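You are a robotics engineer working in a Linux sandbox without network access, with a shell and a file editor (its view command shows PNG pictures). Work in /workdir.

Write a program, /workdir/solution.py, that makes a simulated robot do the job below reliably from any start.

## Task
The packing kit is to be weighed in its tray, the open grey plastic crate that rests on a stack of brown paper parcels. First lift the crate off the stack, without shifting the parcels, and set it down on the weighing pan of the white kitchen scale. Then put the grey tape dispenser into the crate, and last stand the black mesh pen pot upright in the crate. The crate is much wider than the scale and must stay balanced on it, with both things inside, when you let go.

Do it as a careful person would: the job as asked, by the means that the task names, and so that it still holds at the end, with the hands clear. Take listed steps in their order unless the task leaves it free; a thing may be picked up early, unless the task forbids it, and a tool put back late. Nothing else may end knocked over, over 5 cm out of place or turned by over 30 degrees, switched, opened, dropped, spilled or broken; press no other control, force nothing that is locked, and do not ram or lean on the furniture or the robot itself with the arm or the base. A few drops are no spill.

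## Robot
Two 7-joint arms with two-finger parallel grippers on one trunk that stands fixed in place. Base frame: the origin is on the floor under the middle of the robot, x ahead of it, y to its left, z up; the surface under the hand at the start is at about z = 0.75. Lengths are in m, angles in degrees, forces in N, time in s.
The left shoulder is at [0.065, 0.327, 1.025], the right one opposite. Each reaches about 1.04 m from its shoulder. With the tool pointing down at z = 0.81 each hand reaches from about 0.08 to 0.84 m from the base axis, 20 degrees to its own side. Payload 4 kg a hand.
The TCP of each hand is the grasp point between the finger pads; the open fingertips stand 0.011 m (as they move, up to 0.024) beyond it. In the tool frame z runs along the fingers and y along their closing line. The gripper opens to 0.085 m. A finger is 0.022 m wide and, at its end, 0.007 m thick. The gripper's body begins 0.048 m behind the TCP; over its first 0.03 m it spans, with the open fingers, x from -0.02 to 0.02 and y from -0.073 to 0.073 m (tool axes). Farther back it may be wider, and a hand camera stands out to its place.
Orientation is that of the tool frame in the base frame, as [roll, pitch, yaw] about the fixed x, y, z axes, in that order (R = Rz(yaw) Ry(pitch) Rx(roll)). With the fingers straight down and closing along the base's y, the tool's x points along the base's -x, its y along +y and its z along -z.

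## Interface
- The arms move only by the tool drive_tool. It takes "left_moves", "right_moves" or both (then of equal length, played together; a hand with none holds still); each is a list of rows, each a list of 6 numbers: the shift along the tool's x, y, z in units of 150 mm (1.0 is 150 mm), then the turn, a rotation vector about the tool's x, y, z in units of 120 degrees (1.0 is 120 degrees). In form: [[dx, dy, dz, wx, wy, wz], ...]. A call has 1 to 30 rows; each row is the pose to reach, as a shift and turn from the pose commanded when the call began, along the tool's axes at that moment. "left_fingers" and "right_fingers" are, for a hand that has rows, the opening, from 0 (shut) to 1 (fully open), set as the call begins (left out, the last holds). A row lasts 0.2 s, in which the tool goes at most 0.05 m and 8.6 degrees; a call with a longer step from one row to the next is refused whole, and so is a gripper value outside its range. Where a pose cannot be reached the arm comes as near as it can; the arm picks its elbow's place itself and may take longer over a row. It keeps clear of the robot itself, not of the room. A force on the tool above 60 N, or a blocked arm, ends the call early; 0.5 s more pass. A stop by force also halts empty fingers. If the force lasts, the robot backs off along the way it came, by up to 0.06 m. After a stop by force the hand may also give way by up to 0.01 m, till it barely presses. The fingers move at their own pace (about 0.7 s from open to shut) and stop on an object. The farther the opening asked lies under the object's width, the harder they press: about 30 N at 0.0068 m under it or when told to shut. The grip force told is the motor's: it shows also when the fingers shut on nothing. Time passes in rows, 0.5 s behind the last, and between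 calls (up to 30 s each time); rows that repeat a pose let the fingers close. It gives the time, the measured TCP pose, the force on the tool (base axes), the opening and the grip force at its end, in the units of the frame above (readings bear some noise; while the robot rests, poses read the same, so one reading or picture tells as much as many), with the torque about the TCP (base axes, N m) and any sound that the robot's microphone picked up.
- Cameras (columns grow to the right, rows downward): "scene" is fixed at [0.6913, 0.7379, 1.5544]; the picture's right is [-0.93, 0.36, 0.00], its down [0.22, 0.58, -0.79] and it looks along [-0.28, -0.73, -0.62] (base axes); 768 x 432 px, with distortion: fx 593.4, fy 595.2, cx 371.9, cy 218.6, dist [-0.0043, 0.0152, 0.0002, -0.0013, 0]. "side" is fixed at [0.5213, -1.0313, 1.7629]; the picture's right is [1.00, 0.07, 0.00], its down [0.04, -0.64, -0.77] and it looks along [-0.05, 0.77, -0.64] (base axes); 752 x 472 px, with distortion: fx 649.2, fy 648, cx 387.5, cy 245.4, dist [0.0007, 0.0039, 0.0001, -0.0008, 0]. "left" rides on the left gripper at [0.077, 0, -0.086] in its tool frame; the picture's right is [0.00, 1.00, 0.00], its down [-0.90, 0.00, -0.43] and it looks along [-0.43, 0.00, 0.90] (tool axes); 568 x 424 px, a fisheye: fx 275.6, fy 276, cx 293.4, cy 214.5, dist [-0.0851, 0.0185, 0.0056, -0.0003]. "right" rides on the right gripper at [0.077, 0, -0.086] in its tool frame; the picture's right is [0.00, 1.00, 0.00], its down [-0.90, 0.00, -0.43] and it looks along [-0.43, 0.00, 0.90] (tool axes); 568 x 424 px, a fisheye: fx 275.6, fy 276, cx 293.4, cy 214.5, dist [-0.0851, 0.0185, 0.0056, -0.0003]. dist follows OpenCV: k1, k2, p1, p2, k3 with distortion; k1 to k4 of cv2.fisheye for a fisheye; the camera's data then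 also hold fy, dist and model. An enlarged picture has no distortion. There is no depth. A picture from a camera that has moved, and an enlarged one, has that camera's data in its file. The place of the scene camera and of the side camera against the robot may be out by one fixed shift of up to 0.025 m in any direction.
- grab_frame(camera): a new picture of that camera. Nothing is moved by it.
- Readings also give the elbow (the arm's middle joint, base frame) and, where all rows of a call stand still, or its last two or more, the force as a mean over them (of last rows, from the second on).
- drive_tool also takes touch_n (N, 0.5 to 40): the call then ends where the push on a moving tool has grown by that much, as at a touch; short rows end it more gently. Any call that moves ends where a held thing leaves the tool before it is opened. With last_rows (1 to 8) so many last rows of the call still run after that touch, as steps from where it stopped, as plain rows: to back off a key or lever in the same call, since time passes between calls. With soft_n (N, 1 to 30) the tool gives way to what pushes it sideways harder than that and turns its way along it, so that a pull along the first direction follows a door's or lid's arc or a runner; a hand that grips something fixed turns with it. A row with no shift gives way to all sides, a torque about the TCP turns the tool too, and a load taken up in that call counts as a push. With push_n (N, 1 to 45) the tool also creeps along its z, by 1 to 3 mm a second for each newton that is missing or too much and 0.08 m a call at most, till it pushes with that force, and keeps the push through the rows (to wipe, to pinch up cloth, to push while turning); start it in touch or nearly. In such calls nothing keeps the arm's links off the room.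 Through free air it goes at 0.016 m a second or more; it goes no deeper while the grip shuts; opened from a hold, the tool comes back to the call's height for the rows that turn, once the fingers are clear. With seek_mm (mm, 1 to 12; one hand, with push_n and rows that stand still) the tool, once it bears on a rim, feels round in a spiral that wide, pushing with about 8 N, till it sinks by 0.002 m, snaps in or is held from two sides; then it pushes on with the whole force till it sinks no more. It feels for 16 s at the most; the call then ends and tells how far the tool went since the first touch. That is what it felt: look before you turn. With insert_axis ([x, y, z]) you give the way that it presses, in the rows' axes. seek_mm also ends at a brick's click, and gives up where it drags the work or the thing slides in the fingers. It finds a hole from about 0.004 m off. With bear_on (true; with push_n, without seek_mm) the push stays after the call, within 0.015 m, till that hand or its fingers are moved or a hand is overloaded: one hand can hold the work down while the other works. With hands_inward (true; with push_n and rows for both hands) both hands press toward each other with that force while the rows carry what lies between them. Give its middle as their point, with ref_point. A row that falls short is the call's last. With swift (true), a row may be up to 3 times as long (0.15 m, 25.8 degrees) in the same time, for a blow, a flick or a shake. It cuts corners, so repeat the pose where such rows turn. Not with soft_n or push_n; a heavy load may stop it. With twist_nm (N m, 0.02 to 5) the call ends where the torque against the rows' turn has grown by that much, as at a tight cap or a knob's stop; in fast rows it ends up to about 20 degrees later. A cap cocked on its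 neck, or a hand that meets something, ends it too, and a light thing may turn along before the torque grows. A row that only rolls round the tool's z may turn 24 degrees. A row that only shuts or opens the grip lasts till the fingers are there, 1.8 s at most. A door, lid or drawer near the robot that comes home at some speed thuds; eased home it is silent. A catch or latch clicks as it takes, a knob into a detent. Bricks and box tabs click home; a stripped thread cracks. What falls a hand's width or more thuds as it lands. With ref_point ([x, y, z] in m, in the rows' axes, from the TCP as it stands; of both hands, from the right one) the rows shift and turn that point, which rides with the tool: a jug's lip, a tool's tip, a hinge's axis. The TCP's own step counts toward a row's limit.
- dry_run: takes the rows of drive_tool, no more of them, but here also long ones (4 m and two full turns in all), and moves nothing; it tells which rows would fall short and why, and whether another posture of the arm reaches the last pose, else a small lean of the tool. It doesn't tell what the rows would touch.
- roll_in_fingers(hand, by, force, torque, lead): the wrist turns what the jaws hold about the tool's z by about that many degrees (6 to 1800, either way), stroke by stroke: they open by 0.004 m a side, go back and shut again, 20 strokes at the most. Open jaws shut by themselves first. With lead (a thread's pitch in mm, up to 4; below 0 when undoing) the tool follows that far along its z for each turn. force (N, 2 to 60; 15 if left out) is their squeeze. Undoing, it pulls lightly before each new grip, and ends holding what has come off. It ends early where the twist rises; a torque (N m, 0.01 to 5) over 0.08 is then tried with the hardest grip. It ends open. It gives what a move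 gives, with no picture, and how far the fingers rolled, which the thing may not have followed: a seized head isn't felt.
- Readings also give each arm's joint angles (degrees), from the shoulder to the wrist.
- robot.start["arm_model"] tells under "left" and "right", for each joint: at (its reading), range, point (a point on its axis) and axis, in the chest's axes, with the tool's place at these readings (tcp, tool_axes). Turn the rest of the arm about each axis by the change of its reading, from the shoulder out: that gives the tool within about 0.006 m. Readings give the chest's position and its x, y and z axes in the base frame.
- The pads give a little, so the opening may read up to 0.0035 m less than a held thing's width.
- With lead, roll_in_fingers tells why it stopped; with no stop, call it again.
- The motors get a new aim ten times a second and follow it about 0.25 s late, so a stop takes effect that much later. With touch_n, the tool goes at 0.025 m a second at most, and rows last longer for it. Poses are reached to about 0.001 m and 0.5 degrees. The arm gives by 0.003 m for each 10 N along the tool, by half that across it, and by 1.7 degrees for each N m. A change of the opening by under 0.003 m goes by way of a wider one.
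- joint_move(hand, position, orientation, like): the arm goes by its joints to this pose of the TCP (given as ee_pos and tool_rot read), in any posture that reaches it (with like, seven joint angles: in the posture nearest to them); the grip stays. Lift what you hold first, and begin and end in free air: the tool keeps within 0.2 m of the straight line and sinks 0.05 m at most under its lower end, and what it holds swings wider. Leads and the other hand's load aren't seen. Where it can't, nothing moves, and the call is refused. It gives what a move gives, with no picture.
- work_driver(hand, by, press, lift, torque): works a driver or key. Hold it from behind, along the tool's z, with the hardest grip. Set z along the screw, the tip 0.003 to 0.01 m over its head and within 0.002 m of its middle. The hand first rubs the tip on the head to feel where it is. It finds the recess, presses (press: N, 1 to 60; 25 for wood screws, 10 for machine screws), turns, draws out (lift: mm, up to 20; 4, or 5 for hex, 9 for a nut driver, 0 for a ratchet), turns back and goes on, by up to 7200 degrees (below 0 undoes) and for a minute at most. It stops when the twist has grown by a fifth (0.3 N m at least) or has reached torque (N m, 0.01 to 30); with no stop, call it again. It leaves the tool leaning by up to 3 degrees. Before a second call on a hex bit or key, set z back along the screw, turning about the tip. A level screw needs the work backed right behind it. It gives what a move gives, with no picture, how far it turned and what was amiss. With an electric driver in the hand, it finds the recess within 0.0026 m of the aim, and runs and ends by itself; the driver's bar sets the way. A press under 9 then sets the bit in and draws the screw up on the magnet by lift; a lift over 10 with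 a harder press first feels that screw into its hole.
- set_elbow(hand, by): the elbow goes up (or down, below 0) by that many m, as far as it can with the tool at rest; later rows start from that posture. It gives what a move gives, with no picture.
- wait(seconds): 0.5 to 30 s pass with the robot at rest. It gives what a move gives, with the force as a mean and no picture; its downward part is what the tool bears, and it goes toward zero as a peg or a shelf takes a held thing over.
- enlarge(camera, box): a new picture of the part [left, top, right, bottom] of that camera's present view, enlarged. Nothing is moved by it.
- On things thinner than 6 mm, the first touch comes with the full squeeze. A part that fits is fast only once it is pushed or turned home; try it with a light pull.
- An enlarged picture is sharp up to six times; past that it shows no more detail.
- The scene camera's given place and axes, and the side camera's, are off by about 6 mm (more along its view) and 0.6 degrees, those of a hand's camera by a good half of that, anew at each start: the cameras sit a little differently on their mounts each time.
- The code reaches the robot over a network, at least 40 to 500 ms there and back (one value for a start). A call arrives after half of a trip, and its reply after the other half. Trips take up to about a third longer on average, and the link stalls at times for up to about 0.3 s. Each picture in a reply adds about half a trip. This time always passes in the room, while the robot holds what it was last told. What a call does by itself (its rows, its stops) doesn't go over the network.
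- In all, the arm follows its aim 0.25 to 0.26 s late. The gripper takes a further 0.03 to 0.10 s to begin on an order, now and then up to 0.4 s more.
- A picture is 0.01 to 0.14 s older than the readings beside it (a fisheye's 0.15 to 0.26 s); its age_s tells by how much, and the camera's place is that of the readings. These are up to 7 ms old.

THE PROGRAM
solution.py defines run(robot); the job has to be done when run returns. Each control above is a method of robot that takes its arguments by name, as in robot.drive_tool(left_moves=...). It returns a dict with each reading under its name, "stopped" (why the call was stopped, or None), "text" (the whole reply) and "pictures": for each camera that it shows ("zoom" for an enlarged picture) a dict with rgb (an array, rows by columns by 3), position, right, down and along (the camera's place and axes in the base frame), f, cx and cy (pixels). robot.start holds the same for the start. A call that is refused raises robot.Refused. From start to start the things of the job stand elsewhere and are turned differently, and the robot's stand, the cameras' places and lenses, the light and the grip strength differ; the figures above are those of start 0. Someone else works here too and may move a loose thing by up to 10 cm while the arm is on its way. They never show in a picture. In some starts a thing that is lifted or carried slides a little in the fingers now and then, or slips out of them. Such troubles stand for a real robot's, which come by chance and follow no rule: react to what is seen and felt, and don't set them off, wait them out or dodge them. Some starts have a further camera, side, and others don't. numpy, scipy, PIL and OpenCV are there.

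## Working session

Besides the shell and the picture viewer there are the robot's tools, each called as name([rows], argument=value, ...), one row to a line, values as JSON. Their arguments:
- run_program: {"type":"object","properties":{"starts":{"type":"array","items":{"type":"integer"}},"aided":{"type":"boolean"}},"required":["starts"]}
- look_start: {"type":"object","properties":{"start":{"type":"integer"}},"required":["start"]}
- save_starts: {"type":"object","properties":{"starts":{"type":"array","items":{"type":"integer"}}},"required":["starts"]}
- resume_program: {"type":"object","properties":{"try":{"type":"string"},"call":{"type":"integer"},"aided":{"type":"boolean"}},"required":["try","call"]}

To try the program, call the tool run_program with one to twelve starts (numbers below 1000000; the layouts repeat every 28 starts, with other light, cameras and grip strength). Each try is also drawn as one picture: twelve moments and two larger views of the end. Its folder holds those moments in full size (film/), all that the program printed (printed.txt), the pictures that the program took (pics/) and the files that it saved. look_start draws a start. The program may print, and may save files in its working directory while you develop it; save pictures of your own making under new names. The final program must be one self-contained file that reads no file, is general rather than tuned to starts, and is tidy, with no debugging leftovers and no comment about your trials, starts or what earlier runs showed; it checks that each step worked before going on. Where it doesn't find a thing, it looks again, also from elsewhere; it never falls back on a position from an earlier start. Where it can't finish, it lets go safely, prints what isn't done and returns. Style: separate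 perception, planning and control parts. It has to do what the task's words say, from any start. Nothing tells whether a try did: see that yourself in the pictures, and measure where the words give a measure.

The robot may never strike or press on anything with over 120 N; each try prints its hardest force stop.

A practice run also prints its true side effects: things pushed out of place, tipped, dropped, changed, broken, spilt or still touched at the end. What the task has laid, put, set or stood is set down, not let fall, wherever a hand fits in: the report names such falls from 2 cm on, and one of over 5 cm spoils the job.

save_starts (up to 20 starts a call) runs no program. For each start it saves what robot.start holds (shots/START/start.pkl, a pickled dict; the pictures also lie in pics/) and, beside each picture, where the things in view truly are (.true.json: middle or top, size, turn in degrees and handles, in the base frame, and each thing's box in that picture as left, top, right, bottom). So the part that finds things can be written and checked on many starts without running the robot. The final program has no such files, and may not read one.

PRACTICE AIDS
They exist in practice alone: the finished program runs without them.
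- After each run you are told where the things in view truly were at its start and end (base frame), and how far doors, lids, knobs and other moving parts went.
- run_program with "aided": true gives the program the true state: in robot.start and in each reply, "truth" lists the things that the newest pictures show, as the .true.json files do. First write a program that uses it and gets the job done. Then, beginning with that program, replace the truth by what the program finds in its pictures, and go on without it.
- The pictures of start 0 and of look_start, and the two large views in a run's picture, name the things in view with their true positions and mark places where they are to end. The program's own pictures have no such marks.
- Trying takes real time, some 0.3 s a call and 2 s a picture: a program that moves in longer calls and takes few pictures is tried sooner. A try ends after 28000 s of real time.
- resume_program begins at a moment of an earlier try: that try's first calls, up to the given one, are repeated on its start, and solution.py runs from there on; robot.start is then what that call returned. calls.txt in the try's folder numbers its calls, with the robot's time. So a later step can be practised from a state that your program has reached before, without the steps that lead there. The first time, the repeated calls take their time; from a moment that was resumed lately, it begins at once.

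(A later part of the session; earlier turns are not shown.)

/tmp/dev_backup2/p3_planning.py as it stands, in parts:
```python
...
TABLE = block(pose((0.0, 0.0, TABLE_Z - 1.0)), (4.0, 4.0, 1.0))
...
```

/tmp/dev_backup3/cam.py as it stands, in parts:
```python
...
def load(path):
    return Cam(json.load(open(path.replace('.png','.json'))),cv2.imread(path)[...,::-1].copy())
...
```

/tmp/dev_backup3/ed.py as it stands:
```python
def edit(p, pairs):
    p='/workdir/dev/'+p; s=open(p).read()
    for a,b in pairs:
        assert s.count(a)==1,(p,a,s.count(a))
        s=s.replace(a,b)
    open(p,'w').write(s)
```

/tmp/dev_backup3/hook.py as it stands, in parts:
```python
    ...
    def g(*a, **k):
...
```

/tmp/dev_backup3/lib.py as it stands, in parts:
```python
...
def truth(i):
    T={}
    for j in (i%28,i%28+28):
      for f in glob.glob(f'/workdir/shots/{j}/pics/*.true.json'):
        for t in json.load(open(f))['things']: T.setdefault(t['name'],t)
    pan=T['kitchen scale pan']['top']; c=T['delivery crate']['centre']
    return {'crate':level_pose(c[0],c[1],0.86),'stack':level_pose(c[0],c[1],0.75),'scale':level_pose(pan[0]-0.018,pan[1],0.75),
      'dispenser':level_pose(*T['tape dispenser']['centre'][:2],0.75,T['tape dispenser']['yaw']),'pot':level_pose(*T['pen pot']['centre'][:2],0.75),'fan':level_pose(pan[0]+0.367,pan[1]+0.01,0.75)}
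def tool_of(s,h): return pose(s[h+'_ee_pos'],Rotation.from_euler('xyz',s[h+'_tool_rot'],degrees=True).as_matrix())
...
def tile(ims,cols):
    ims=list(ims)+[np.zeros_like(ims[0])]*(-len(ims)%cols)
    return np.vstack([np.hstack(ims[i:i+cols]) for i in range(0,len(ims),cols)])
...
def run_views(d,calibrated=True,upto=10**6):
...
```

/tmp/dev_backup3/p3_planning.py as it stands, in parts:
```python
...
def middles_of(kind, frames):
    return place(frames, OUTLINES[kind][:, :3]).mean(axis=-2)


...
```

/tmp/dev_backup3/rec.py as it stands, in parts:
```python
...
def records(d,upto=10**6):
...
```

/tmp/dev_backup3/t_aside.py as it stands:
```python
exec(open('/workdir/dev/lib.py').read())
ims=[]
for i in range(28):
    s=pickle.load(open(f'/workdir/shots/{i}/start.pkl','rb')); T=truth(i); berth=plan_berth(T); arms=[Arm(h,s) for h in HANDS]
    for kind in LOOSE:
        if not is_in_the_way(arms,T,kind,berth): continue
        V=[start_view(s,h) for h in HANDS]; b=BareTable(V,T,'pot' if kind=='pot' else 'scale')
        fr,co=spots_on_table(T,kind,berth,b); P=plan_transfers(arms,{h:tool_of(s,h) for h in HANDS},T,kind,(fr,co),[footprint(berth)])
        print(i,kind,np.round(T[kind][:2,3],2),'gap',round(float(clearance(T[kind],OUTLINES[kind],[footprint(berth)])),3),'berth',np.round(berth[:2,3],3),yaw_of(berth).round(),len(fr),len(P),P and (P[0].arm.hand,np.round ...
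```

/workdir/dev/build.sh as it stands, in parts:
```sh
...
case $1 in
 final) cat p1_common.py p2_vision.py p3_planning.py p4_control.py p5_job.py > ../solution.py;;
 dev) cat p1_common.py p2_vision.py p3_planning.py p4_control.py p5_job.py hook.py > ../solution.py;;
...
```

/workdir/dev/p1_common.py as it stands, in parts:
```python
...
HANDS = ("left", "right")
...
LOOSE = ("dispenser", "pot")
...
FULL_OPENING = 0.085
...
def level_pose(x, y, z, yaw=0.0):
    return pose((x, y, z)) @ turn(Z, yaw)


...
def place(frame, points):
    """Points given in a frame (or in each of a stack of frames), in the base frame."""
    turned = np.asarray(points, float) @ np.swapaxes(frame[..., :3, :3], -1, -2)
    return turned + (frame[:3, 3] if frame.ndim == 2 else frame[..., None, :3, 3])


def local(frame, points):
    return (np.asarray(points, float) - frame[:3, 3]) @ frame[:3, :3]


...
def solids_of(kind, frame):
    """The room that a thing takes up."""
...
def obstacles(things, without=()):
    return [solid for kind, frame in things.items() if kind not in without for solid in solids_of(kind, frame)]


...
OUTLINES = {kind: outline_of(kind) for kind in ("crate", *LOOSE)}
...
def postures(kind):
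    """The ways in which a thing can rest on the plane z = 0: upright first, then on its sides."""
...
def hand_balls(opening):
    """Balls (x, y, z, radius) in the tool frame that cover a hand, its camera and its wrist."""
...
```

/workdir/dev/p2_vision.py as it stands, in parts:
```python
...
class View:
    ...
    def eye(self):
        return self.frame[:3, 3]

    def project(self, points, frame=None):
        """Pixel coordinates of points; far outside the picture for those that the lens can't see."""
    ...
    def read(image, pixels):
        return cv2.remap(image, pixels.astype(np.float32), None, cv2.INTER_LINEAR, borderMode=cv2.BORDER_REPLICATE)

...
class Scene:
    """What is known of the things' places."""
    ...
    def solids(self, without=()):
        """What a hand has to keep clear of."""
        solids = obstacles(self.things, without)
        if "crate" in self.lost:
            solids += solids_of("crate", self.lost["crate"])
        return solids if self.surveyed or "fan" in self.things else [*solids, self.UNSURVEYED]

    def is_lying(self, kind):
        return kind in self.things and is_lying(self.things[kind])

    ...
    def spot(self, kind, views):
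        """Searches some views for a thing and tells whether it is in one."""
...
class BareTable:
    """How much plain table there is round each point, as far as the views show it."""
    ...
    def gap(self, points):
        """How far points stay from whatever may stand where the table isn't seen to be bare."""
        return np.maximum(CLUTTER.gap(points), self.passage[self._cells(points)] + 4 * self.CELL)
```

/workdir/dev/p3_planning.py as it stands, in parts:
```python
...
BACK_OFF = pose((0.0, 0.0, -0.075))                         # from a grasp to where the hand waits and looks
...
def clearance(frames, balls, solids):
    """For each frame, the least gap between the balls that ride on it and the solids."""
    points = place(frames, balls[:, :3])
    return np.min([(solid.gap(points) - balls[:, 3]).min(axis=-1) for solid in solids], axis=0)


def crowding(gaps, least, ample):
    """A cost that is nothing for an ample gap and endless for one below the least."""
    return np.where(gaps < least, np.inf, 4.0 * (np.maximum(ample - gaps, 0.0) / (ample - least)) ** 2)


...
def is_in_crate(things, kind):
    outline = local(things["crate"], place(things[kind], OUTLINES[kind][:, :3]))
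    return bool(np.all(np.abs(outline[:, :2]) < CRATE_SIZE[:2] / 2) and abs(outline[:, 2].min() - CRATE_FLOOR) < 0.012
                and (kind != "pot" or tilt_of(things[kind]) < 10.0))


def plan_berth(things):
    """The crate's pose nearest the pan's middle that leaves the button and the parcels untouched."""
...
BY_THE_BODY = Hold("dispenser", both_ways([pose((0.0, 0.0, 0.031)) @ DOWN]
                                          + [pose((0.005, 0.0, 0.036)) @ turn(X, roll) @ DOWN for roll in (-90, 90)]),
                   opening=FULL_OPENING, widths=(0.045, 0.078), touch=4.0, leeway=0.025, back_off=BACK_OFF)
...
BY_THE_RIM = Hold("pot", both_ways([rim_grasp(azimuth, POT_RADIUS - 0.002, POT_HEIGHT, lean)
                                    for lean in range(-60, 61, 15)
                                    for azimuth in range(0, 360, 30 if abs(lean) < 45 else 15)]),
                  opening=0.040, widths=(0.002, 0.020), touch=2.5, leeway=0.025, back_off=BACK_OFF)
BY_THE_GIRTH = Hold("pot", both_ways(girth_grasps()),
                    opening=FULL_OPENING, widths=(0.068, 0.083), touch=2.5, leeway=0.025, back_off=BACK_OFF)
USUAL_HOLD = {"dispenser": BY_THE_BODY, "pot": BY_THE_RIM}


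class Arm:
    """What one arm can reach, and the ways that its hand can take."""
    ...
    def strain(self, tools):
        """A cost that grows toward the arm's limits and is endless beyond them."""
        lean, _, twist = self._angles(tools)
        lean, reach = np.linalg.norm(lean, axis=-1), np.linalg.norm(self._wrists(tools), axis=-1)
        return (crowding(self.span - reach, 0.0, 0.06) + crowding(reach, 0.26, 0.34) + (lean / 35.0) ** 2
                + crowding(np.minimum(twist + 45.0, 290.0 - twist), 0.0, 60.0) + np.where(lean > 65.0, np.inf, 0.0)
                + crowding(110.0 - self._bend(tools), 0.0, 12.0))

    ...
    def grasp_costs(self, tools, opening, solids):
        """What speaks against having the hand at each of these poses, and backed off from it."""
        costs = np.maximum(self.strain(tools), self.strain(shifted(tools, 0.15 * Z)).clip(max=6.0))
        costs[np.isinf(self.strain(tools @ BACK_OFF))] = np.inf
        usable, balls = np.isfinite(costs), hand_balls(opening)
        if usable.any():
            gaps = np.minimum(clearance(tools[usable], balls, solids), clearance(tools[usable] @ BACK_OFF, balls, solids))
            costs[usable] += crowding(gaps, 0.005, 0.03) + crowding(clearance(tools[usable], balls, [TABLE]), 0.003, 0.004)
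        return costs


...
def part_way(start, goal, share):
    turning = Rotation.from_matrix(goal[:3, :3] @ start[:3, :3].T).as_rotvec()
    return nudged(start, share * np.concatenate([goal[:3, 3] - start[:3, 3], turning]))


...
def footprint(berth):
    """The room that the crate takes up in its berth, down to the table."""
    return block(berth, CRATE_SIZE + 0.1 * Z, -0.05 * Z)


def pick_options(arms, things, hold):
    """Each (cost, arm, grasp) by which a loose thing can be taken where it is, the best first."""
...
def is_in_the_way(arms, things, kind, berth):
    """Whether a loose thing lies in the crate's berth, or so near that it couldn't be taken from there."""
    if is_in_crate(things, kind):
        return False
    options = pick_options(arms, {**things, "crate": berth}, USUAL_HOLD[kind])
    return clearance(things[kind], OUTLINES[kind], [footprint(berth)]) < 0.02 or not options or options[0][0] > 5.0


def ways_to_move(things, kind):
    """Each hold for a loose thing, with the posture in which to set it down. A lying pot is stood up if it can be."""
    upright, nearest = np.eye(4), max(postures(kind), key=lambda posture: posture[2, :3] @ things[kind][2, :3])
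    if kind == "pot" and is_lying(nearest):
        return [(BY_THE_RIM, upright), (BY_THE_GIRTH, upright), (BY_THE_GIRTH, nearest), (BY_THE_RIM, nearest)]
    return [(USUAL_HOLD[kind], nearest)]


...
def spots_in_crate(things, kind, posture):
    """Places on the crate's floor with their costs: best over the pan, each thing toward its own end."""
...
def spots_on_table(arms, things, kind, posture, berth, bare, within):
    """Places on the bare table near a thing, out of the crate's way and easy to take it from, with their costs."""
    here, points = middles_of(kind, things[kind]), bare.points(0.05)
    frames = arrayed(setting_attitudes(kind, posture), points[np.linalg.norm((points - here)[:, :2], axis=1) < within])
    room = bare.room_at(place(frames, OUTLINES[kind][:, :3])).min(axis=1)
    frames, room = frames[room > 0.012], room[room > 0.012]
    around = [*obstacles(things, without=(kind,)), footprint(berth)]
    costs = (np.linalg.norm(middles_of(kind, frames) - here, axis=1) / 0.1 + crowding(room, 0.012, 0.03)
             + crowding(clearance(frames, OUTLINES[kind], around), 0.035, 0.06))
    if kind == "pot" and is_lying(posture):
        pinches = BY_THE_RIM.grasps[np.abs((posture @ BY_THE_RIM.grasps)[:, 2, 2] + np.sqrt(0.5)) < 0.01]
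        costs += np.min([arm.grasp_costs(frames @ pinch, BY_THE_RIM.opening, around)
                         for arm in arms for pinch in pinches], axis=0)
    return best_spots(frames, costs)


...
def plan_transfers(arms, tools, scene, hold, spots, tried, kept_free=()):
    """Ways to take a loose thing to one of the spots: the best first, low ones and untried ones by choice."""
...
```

View /tmp/a.png

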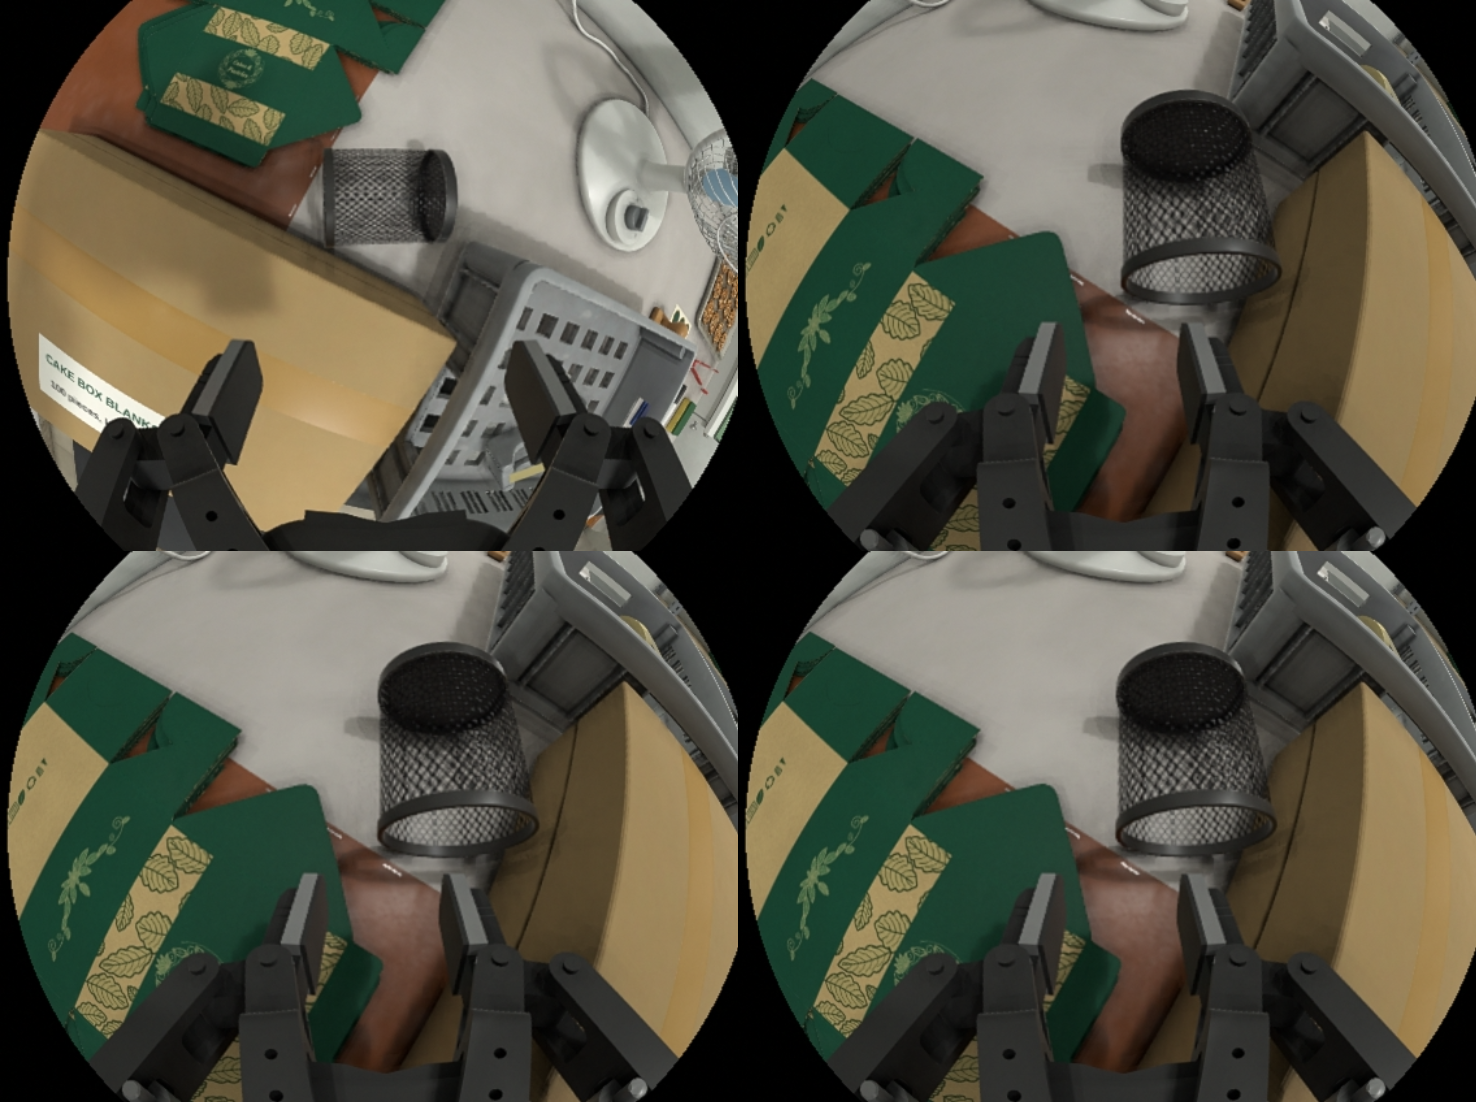

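```bash
cd /workdir/dev; cat > t_a.py <<'E'
exec(open('/workdir/dev/lib.py').read())
R=records('/workdir/runs/023_start25'); T=truth(25); st=solids_of('stack',T['stack'])[0]; B=hand_balls(0.04)
for n in (177,178,193,208):
    t=tool_of(R[n][2],'left'); g=st.gap(place(t,B[:,:3]))-B[:,3]; o=np.argsort(g)[:3]
    edge=np.array([(0.6,y,0.86) for y in np.arange(0.25,0.5,0.025)])
    print(n,[(B[i].round(3).tolist(),g[i].round(4)) for i in o]); 
    if n==178: print(local(t,edge).round(3))
L=[l for l in open('/workdir/runs/023_start25/log.txt') if 'THINGS' in l]; print(L[0])
E
python3 t_a.py; python3 - <<'E'
import json,glob
for f in glob.glob('/workdir/shots/25/pics/*scene*.true.json'):
    for t in json.load(open(f))['things']:
        if 'pack' in t['name']: print(t)
E
```

```text
177 [([0.0, 0.035, -0.041, 0.019], np.float64(0.0098)), ([-0.045, 0.0, -0.14, 0.025], np.float64(0.0172)), ([0.0, 0.047, -0.075, 0.021], np.float64(0.0183))]
178 [([0.0, 0.047, -0.075, 0.021], np.float64(0.0007)), ([-0.045, 0.0, -0.14, 0.025], np.float64(0.0021)), ([0.0, 0.0, -0.12, 0.047], np.float64(0.0113))]
[[ 0.012  0.083 -0.03 ]
 [-0.002  0.072 -0.048]
 [-0.015  0.06  -0.066]
 [-0.028  0.049 -0.084]
 [-0.042  0.037 -0.101]
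 [-0.055  0.026 -0.119]
 [-0.068  0.014 -0.137]
 [-0.081  0.003 -0.155]
 [-0.095 -0.009 -0.172]
 [-0.108 -0.02  -0.19 ]]
193 [([0.0, 0.047, -0.075, 0.021], np.float64(0.0011)), ([-0.045, 0.0, -0.14, 0.025], np.float64(0.0026)), ([0.0, 0.0, -0.12, 0.047], np.float64(0.0113))]
208 [([0.0, 0.047, -0.075, 0.021], np.float64(0.0043)), ([-0.045, 0.0, -0.14, 0.025], np.float64(0.0051)), ([0.0, 0.0, -0.12, 0.047], np.float64(0.0098))]
[  6   14.8] THINGS {'crate': '(0.4607,0.2997,0.8600 y-0.2 t0.0)', 'scale': '(0.4885,-0.0998,0.7500 y-0.2 t0.0)', 'stack': '(0.4573,0.3003,0.7500 y0.4 t0.0)', 'fan': '(0.8784,-0.0918,0.7500 y-0.5 t0.0)', 'dispenser': '(0.3881,-0.3679,0.7500 y76.6 t0.0)', 'pot': '(0.6840,0.1155,0.7500 y-0.0 t0.0)'}

{'name': 'wrapped pack of box blanks', 'centre': [0.46, 0.3, 0.832], 'size': [0.4, 0.28, 0.055], 'yaw': -90.0, 'tilt': 0, 'foot_top_z': [0.805, 0.86], 'box': [403, 136, 564, 253]}
{'name': 'wrapped pack of box blanks', 'centre': [0.46, 0.3, 0.777], 'size': [0.4, 0.28, 0.055], 'yaw': -90.0, 'tilt': 0, 'foot_top_z': [0.75, 0.805], 'box': [402, 172, 561, 269]}
```

```bash
cd /workdir/dev; python3 - <<'E'
exec(open('ed.py').read())
edit('p3_planning.py',[("""            gaps = np.minimum(clearance(tools[usable], balls, solids), clearance(tools[usable] @ BACK_OFF, balls, solids))
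            costs[usable] += crowding(gaps, 0.005, 0.03) + crowding(clearance(tools[usable], balls, [TABLE]), 0.003, 0.004)
""","""            gaps = np.min([clearance(tools[usable] @ part_way(np.eye(4), BACK_OFF, share), balls, solids)
                           for share in np.linspace(0.0, 1.0, 4)], axis=0)
            costs[usable] += crowding(gaps, 0.005, 0.03)
            costs[usable] += crowding(clearance(tools[usable], balls, [TABLE]), 0.003, 0.004)
"""),('"""What speaks against having the hand at each of these poses, and backed off from it."""','"""What speaks against having the hand at each of these poses, and backing off from it."""')])
E
cat > t_a.py <<'E'
exec(open('/workdir/dev/lib.py').read())
V=run_views('023_start9',upto=100); print([v.call for v in V])
T=truth(9); s=pickle.load(open(f'/workdir/shots/9/start.pkl','rb')); arms=[Arm(h,s) for h in HANDS]
for yaw in (109,-71,19,199):
    T['pot']=level_pose(0.924,0.156,0.75,yaw)@postures('pot')[1]
    for hold in (BY_THE_RIM,BY_THE_GIRTH):
        o=pick_options(arms,T,hold); print(yaw,len(o),[round(c,1) for c,a,g in o[:5]])
        tools=T['pot']@hold.grasps; print('   strain ok',np.isfinite(arms[0].strain(tools)).sum(),'of',len(tools))
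ims=[cv2.resize(v.picture['rgb'][...,::-1],None,fx=1.3,fy=1.3) for v in V if v.call>50]
cv2.imwrite('/tmp/a.png',tile(ims,2))
E
python3 t_a.py
```

```text
[0, 0, 3, 6, 11, 15, 18, 26, 38, 42, 45, 54, 66, 78, 90]
109 14 [np.float64(1.4), np.float64(2.2), np.float64(3.8), np.float64(4.5), np.float64(4.7)]
   strain ok 26 of 312
109 29 [np.float64(1.8), np.float64(1.9), np.float64(2.2), np.float64(2.2), np.float64(2.8)]
   strain ok 33 of 434
-71 0 []
   strain ok 0 of 312
-71 28 [np.float64(1.8), np.float64(1.9), np.float64(2.3), np.float64(2.3), np.float64(2.8)]
   strain ok 30 of 434
19 0 []
   strain ok 0 of 312
19 34 [np.float64(1.7), np.float64(1.7), np.float64(1.7), np.float64(1.7), np.float64(1.8)]
   strain ok 46 of 434
199 24 [np.float64(1.1), np.float64(1.2), np.float64(1.6), np.float64(1.6), np.float64(1.7)]
   strain ok 46 of 312
199 42 [np.float64(1.7), np.float64(1.7), np.float64(1.7), np.float64(1.7), np.float64(1.7)]
   strain ok 66 of 434
```

View /tmp/a.png

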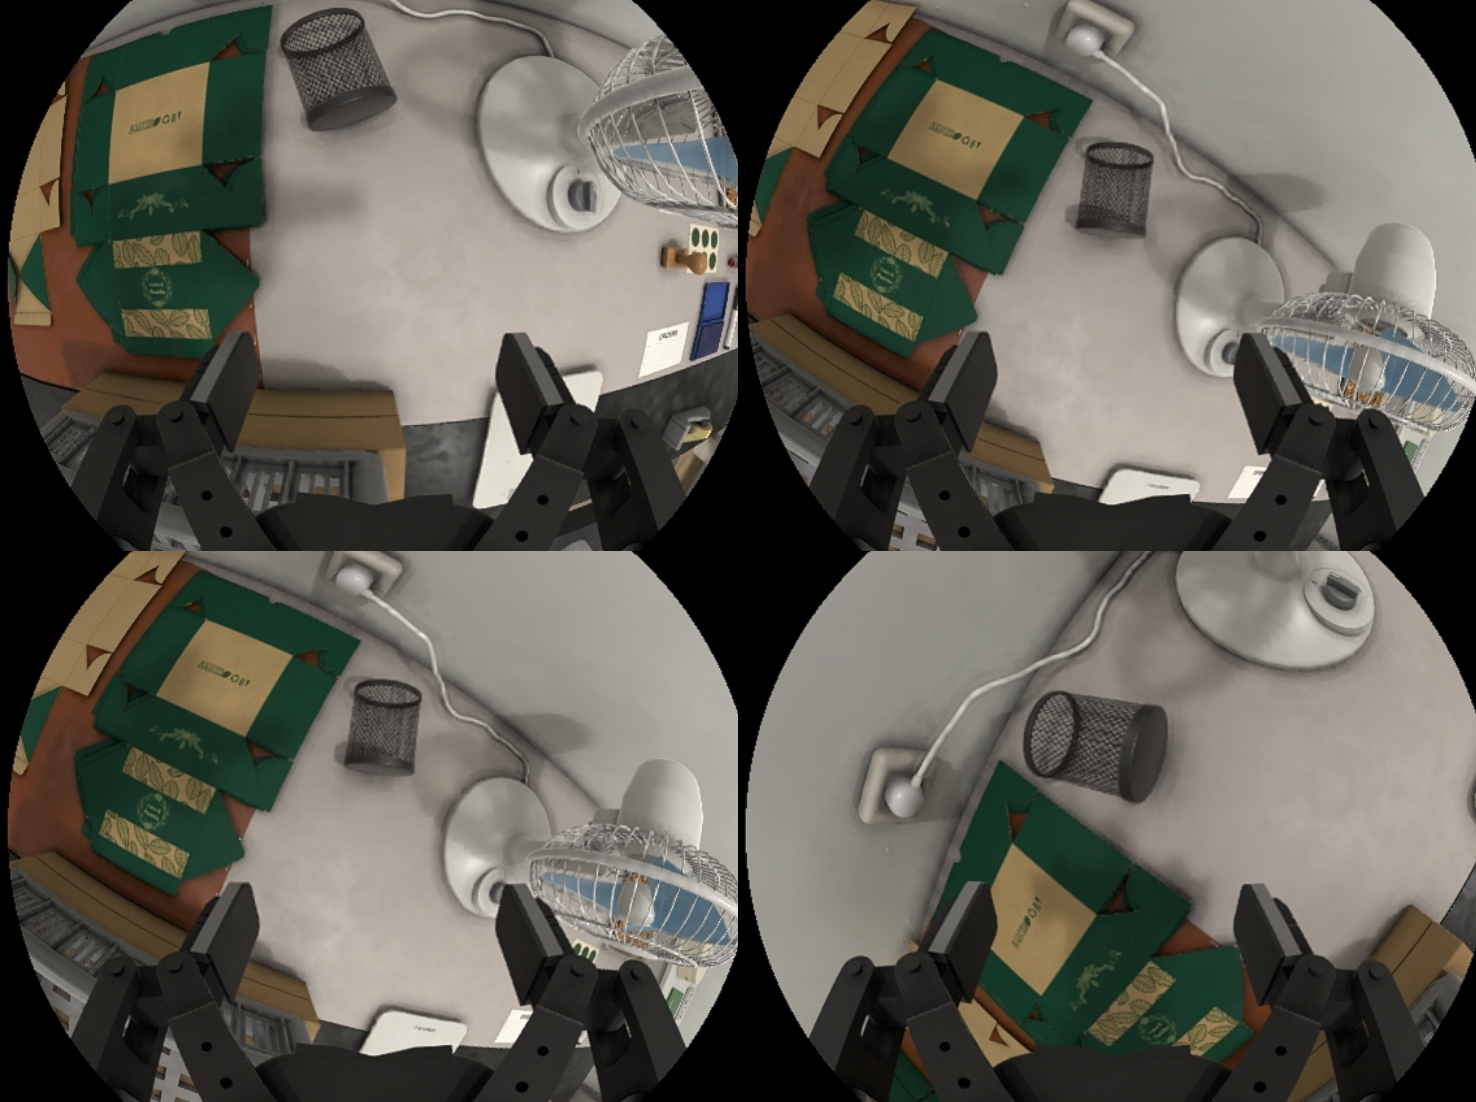

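```bash
cd /workdir/dev; cat > t_a.py <<'E'
exec(open('/workdir/dev/lib.py').read())
V=run_views('023_start9',upto=100)
T=truth(9); s=pickle.load(open(f'/workdir/shots/9/start.pkl','rb')); arms=[Arm(h,s) for h in HANDS]
T['pot']=level_pose(0.924,0.156,0.75,19)@postures('pot')[1]; berth=plan_berth(T); kind='pot'
sc=Scene(); sc.things=T; sc.surveyed=True; B=sc.clutter=BareTable(V,T,kind,'pot')
tools={h:[v.tool for v in V if v.hand==h][-1] for h in HANDS}
for hold,posture in ways_to_move(T,kind):
    sp=spots_on_table(arms,T,kind,posture,berth,B,0.25); t0=time.time(); P=plan_transfers(arms,tools,sc,hold,sp,[],[footprint(berth)])
    print(hold is BY_THE_GIRTH,is_lying(posture),len(sp[0]),len(P),time.time()-t0)
    if hold is BY_THE_GIRTH and len(sp[0]):
        for c,a,g in pick_options(arms,T,hold)[:30:4]: print('   ',round(c,1),np.isfinite(a.grasp_costs(sp[0]@g,hold.opening,[*sc.solids(('pot',)),footprint(berth)])).sum())
ims=[]
for v in V[-4:]:
    xs=np.arange(0.5,1.2,0.002); ys=np.arange(-0.3,0.5,0.002); g=np.dstack(np.broadcast_arrays(xs[:,None],ys[None,:],0.75))
    im=v.read(v.picture['rgb'][...,::-1].copy(),v.project(g))
    for x in (0.9,1.0,1.1): im[int((x-0.5)/0.002),::4]=(0,0,255)
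    ims.append(im)
im=cv2.resize(((B.room>0)*128+(B.passage>0)*127).astype(np.uint8)[80:,120:280],(400,350)); ims.append(np.dstack([im]*3))
cv2.imwrite('/tmp/a.png',tile(ims,3)); print(T['fan'][:3,3])
E
python3 t_a.py
```

```text
False False 880 0 0.007467985153198242
True False 880 0 0.22323131561279297
    1.7 0
    1.8 0
    2.4 0
    2.7 0
    3.6 0
    4.3 0
    5.1 0
    6.0 0
True True 64 0 0.21739745140075684
    1.7 0
    1.8 0
    2.4 0
    2.7 0
    3.6 0
    4.3 0
    5.1 0
    6.0 0
False True 64 0 0.008800745010375977
[ 0.875 -0.09   0.75 ]
```

View /tmp/a.png

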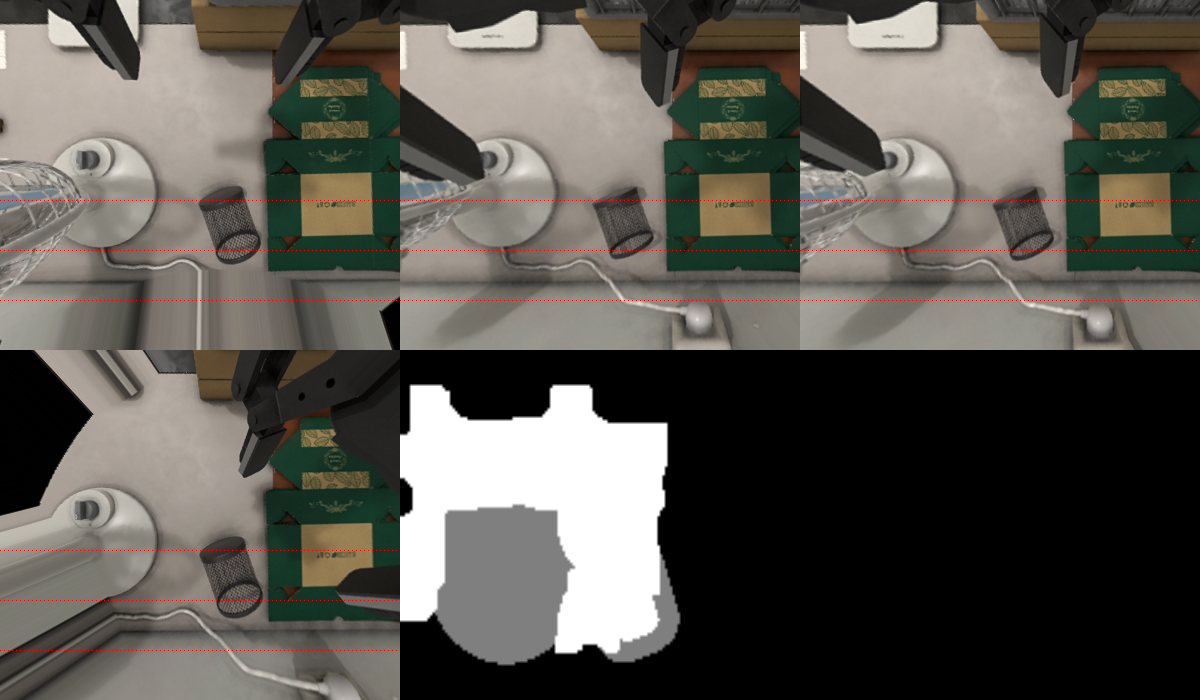

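```bash
cd /workdir/dev; python3 - <<'E'
exec(open('ed.py').read())
edit('p3_planning.py',[("""    if is_in_crate(things, kind):
        return False
    options = pick_options(arms, {**things, "crate": berth}, USUAL_HOLD[kind])
    return clearance(things[kind], OUTLINES[kind], [footprint(berth)]) < 0.02 or not options or options[0][0] > 5.0
""","""    def trouble(crate):
        return min((cost for hold, _ in ways_to_move(things, kind)
                    for cost, _, _ in pick_options(arms, {**things, "crate": crate}, hold)), default=np.inf)

    if is_in_crate(things, kind):
        return False
    return (clearance(things[kind], OUTLINES[kind], [footprint(berth)]) < 0.02
            or trouble(berth) > max(trouble(things["crate"]) + 1.0, 5.0))
"""),
("""    return [(USUAL_HOLD[kind], nearest)]""","""    return [(BY_THE_RIM if kind == "pot" else BY_THE_BODY, nearest)]"""),
("""USUAL_HOLD = {"dispenser": BY_THE_BODY, "pot": BY_THE_RIM}
""",""),
("""    if kind == "pot" and is_lying(posture):
        pinches = BY_THE_RIM.grasps[np.abs((posture @ BY_THE_RIM.grasps)[:, 2, 2] + np.sqrt(0.5)) < 0.01]
        costs += np.min([arm.grasp_costs(frames @ pinch, BY_THE_RIM.opening, around)
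                         for arm in arms for pinch in pinches], axis=0)
""","""
    def trouble(hold, lean):
        leans = np.degrees(np.arccos(np.clip(-(posture @ hold.grasps)[:, 2, 2], -1.0, 1.0)))
        return np.min([arm.grasp_costs(frames @ grasp, hold.opening, around)
                       for arm in arms for grasp in hold.grasps[np.abs(leans - lean) < 1.0]], axis=0)

    if kind == "pot" and is_lying(posture):
        # Best where its rim can be pinched next; else where it can be turned round from above.
        costs += np.minimum(trouble(BY_THE_RIM, 45.0), 10.0 + trouble(BY_THE_GIRTH, 0.0))
""")])
E
sed -i "s/USUAL_HOLD\[kind\]/ways_to_move(T,kind)[0][0]/" t_aside.py
cat > t_a.py <<'E'
exec(open('/workdir/dev/lib.py').read())
V=run_views('023_start9',upto=100)
T=truth(9); s=pickle.load(open(f'/workdir/shots/9/start.pkl','rb')); arms=[Arm(h,s) for h in HANDS]
T['pot']=level_pose(0.924,0.156,0.75,19)@postures('pot')[1]; berth=plan_berth(T); kind='pot'
print(is_in_the_way(arms,T,'pot',berth))
sc=Scene(); sc.things=T; sc.surveyed=True; B=sc.clutter=BareTable(V,T,kind,'pot'); T['crate']=berth
tools={h:[v.tool for v in V if v.hand==h][-1] for h in HANDS}
for step in range(4):
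  P=[]
  for hold,posture in ways_to_move(T,kind):
    if not is_lying(posture):
        P=plan_transfers(arms,tools,sc,hold,spots_in_crate(T,kind,posture),[])
        if P: print('into crate',P[0].cost); sys.exit()
  for hold,posture in ways_to_move(T,kind):
    t0=time.time(); sp=spots_on_table(arms,T,kind,posture,berth,B,0.2); P=plan_transfers(arms,tools,sc,hold,sp,[],[footprint(berth)])
    print(hold is BY_THE_GIRTH,is_lying(posture),len(sp[0]),len(P),time.time()-t0)
    if P: T['pot']=P[0].spot; print('->',middles_of('pot',P[0].spot).round(3),P[0].spot[:3,2].round(2),P[0].cost); break
E
python3 t_a.py
cat > t_b.py <<'E'
exec(open('/workdir/dev/lib.py').read())
for i in range(28):
    T=truth(i); s=pickle.load(open(f'/workdir/shots/{i}/start.pkl','rb')); arms=[Arm(h,s) for h in HANDS]; b=plan_berth(T); out=[]
    for k in LOOSE:
        h=ways_to_move(T,k)[0][0]; c=[(pick_options(arms,{**T,'crate':cr},h) or [(np.inf,)])[0][0] for cr in (T['crate'],b)]
        out.append(f"{k} {int(is_in_the_way(arms,T,k,b))} gap {clearance(T[k],OUTLINES[k],[footprint(b)]):.3f} {c[0]:.1f} {c[1]:.1f}")
    print(i,*out)
E
python3 t_b.py
```

```text
False
False False 872 0 0.09828805923461914
True False 872 0 0.31596994400024414
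True True 108 14 2.0701727867126465
-> [0.745 0.15  0.79 ] [ 0.5  -0.87  0.  ] 54.256331410367366
False False 852 0 0.2478170394897461
True False 852 0 0.7815384864807129
True True 107 14 3.5288593769073486
-> [0.745 0.15  0.79 ] [ 0.5  -0.87  0.  ] 46.34712176739258
False False 852 0 0.1976001262664795
True False 852 0 0.4764440059661865
True True 107 14 3.68127179145813
-> [0.745 0.15  0.79 ] [ 0.5  -0.87  0.  ] 46.34712176739258
False False 852 0 0.20143771171569824
True False 852 0 0.46014976501464844
True True 107 14 3.3704257011413574
-> [0.745 0.15  0.79 ] [ 0.5  -0.87  0.  ] 46.34712176739258
0 dispenser 1 gap -0.008 3.1 6.1 pot 0 gap 0.115 0.7 0.7
1 dispenser 0 gap 0.157 0.0 0.0 pot 1 gap -0.039 0.4 inf
2 dispenser 0 gap 0.079 0.0 0.0 pot 1 gap 0.015 0.2 0.0
3 dispenser 0 gap 0.082 0.0 0.0 pot 0 gap 0.183 1.7 1.7
4 dispenser 0 gap 0.024 0.0 0.1 pot 1 gap -0.052 0.2 inf
5 dispenser 0 gap 0.210 0.0 0.0 pot 0 gap 0.066 1.7 0.9
6 dispenser 0 gap 0.056 0.0 0.0 pot 0 gap 0.028 0.3 0.0
7 dispenser 0 gap 0.072 0.0 0.0 pot 1 gap 0.004 1.7 1.7
8 dispenser 0 gap 0.153 0.0 0.0 pot 0 gap 0.043 2.4 0.7
9 dispenser 0 gap 0.145 0.0 0.0 pot 1 gap -0.042 0.2 inf
10 dispenser 0 gap 0.053 2.4 2.6 pot 0 gap 0.109 0.7 0.7
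11 dispenser 0 gap 0.179 0.0 0.0 pot 1 gap -0.040 0.7 inf
12 dispenser 0 gap 0.210 0.0 0.0 pot 0 gap 0.117 0.9 0.9
13 dispenser 0 gap 0.162 0.0 0.0 pot 0 gap 0.056 2.4 0.7
14 dispenser 0 gap 0.205 0.0 0.0 pot 0 gap 0.031 1.3 0.7
15 dispenser 0 gap 0.219 0.0 0.0 pot 1 gap -0.016 0.8 3.2
16 dispenser 1 gap -0.015 0.0 2.9 pot 1 gap -0.054 0.2 5.2
17 dispenser 0 gap 0.119 0.0 0.0 pot 0 gap 0.169 1.7 1.7
18 dispenser 0 gap 0.057 0.2 0.2 pot 1 gap -0.009 0.3 0.6
19 dispenser 0 gap 0.159 0.0 0.0 pot 0 gap 0.036 2.3 0.8
20 dispenser 0 gap 0.043 1.3 1.3 pot 1 gap -0.051 0.0 6.0
21 dispenser 0 gap 0.157 0.0 0.0 pot 0 gap 0.063 2.0 0.7
22 dispenser 1 gap -0.010 0.0 2.3 pot 0 gap 0.119 1.7 1.7
23 dispenser 0 gap 0.166 0.0 0.0 pot 0 gap 0.128 0.8 0.8
24 dispenser 1 gap -0.007 1.6 3.6 pot 1 gap 0.012 0.4 0.0
25 dispenser 1 gap 0.013 0.0 2.2 pot 1 gap -0.014 1.2 2.5
26 dispenser 0 gap 0.106 0.0 0.0 pot 0 gap 0.160 1.7 1.7
27 dispenser 0 gap 0.177 0.0 0.0 pot 0 gap 0.112 0.7 0.7
```

```bash
cd /workdir/dev; cat >> t_a.py <<'E'
posture=postures('pot')[1]; sp=spots_on_table(arms,T,kind,posture,berth,B,0.2)
around=[*obstacles(T,without=(kind,)),footprint(berth)]
hold=BY_THE_RIM; leans=np.degrees(np.arccos(np.clip(-(posture @ hold.grasps)[:, 2, 2], -1.0, 1.0)))
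pc=np.min([a.grasp_costs(sp[0]@g,hold.opening,around) for a in arms for g in hold.grasps[np.abs(leans-45)<1]],axis=0)
O=pick_options(arms,T,BY_THE_GIRTH); print(len(O),[round(o[0],1) for o in O[:30:3]])
for f,c,p in list(zip(*sp,pc))[:25]:
    r=[a.grasp_costs((f@g)[None],FULL_OPENING,around)[0]+c0 for c0,a,g in O]
    print(middles_of('pot',f)[:2].round(3),round(np.degrees(np.arctan2(f[1,2],f[0,2]))),round(c,1),round(p,1),'place',round(min(r[:30]),1),round(min(r),1))
E
sed -i 's/range(4)/range(1)/' t_a.py; python3 t_a.py
```

```text
False
False False 872 0 0.09980511665344238
True False 872 0 0.3182864189147949
True True 108 14 1.9428961277008057
-> [0.745 0.15  0.79 ] [ 0.5  -0.87  0.  ] 54.256331410367366
47 [np.float64(0.3), np.float64(0.7), np.float64(0.9), np.float64(1.0), np.float64(1.5), np.float64(1.7), np.float64(2.0), np.float64(2.5), np.float64(3.2), np.float64(3.4)]
[0.76  0.135] 120 2.2 1.7 place inf inf
[0.79 0.12] 120 2.2 1.7 place inf inf
[0.775 0.12 ] 120 2.3 1.7 place inf inf
[0.805 0.12 ] 120 2.3 1.7 place inf inf
[0.79  0.105] 120 2.4 1.7 place inf inf
[0.745 0.135] 120 2.4 1.7 place inf inf
[0.805 0.12 ] 150 2.5 1.7 place inf inf
[0.82 0.12] 120 2.6 1.7 place inf inf
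[0.835 0.135] 120 2.9 1.7 place inf inf
[0.82 0.12] 150 3.0 1.7 place inf inf
[0.85  0.135] 120 3.0 1.7 place inf inf
[0.835 0.12 ] 120 3.2 1.7 place inf inf
[0.805 0.105] 120 3.2 1.7 place inf inf
[0.865 0.135] 150 3.2 1.7 place inf inf
[0.865 0.135] 120 3.2 1.7 place inf inf
[0.745 0.15 ] 120 3.2 1.7 place inf inf
[0.775 0.135] 120 3.2 1.7 place inf inf
[0.88  0.135] 180 3.3 1.9 place inf inf
[0.91  0.135] 180 3.3 1.7 place inf inf
[0.895 0.135] 180 3.3 1.8 place inf inf
[0.88  0.135] 150 3.3 1.7 place inf inf
[0.79  0.135] 120 3.4 1.7 place inf inf
[0.76 0.12] 120 3.4 1.7 place inf inf
[0.895 0.12 ] 150 3.4 1.7 place inf inf
[0.91 0.12] 150 3.5 1.7 place inf inf
```

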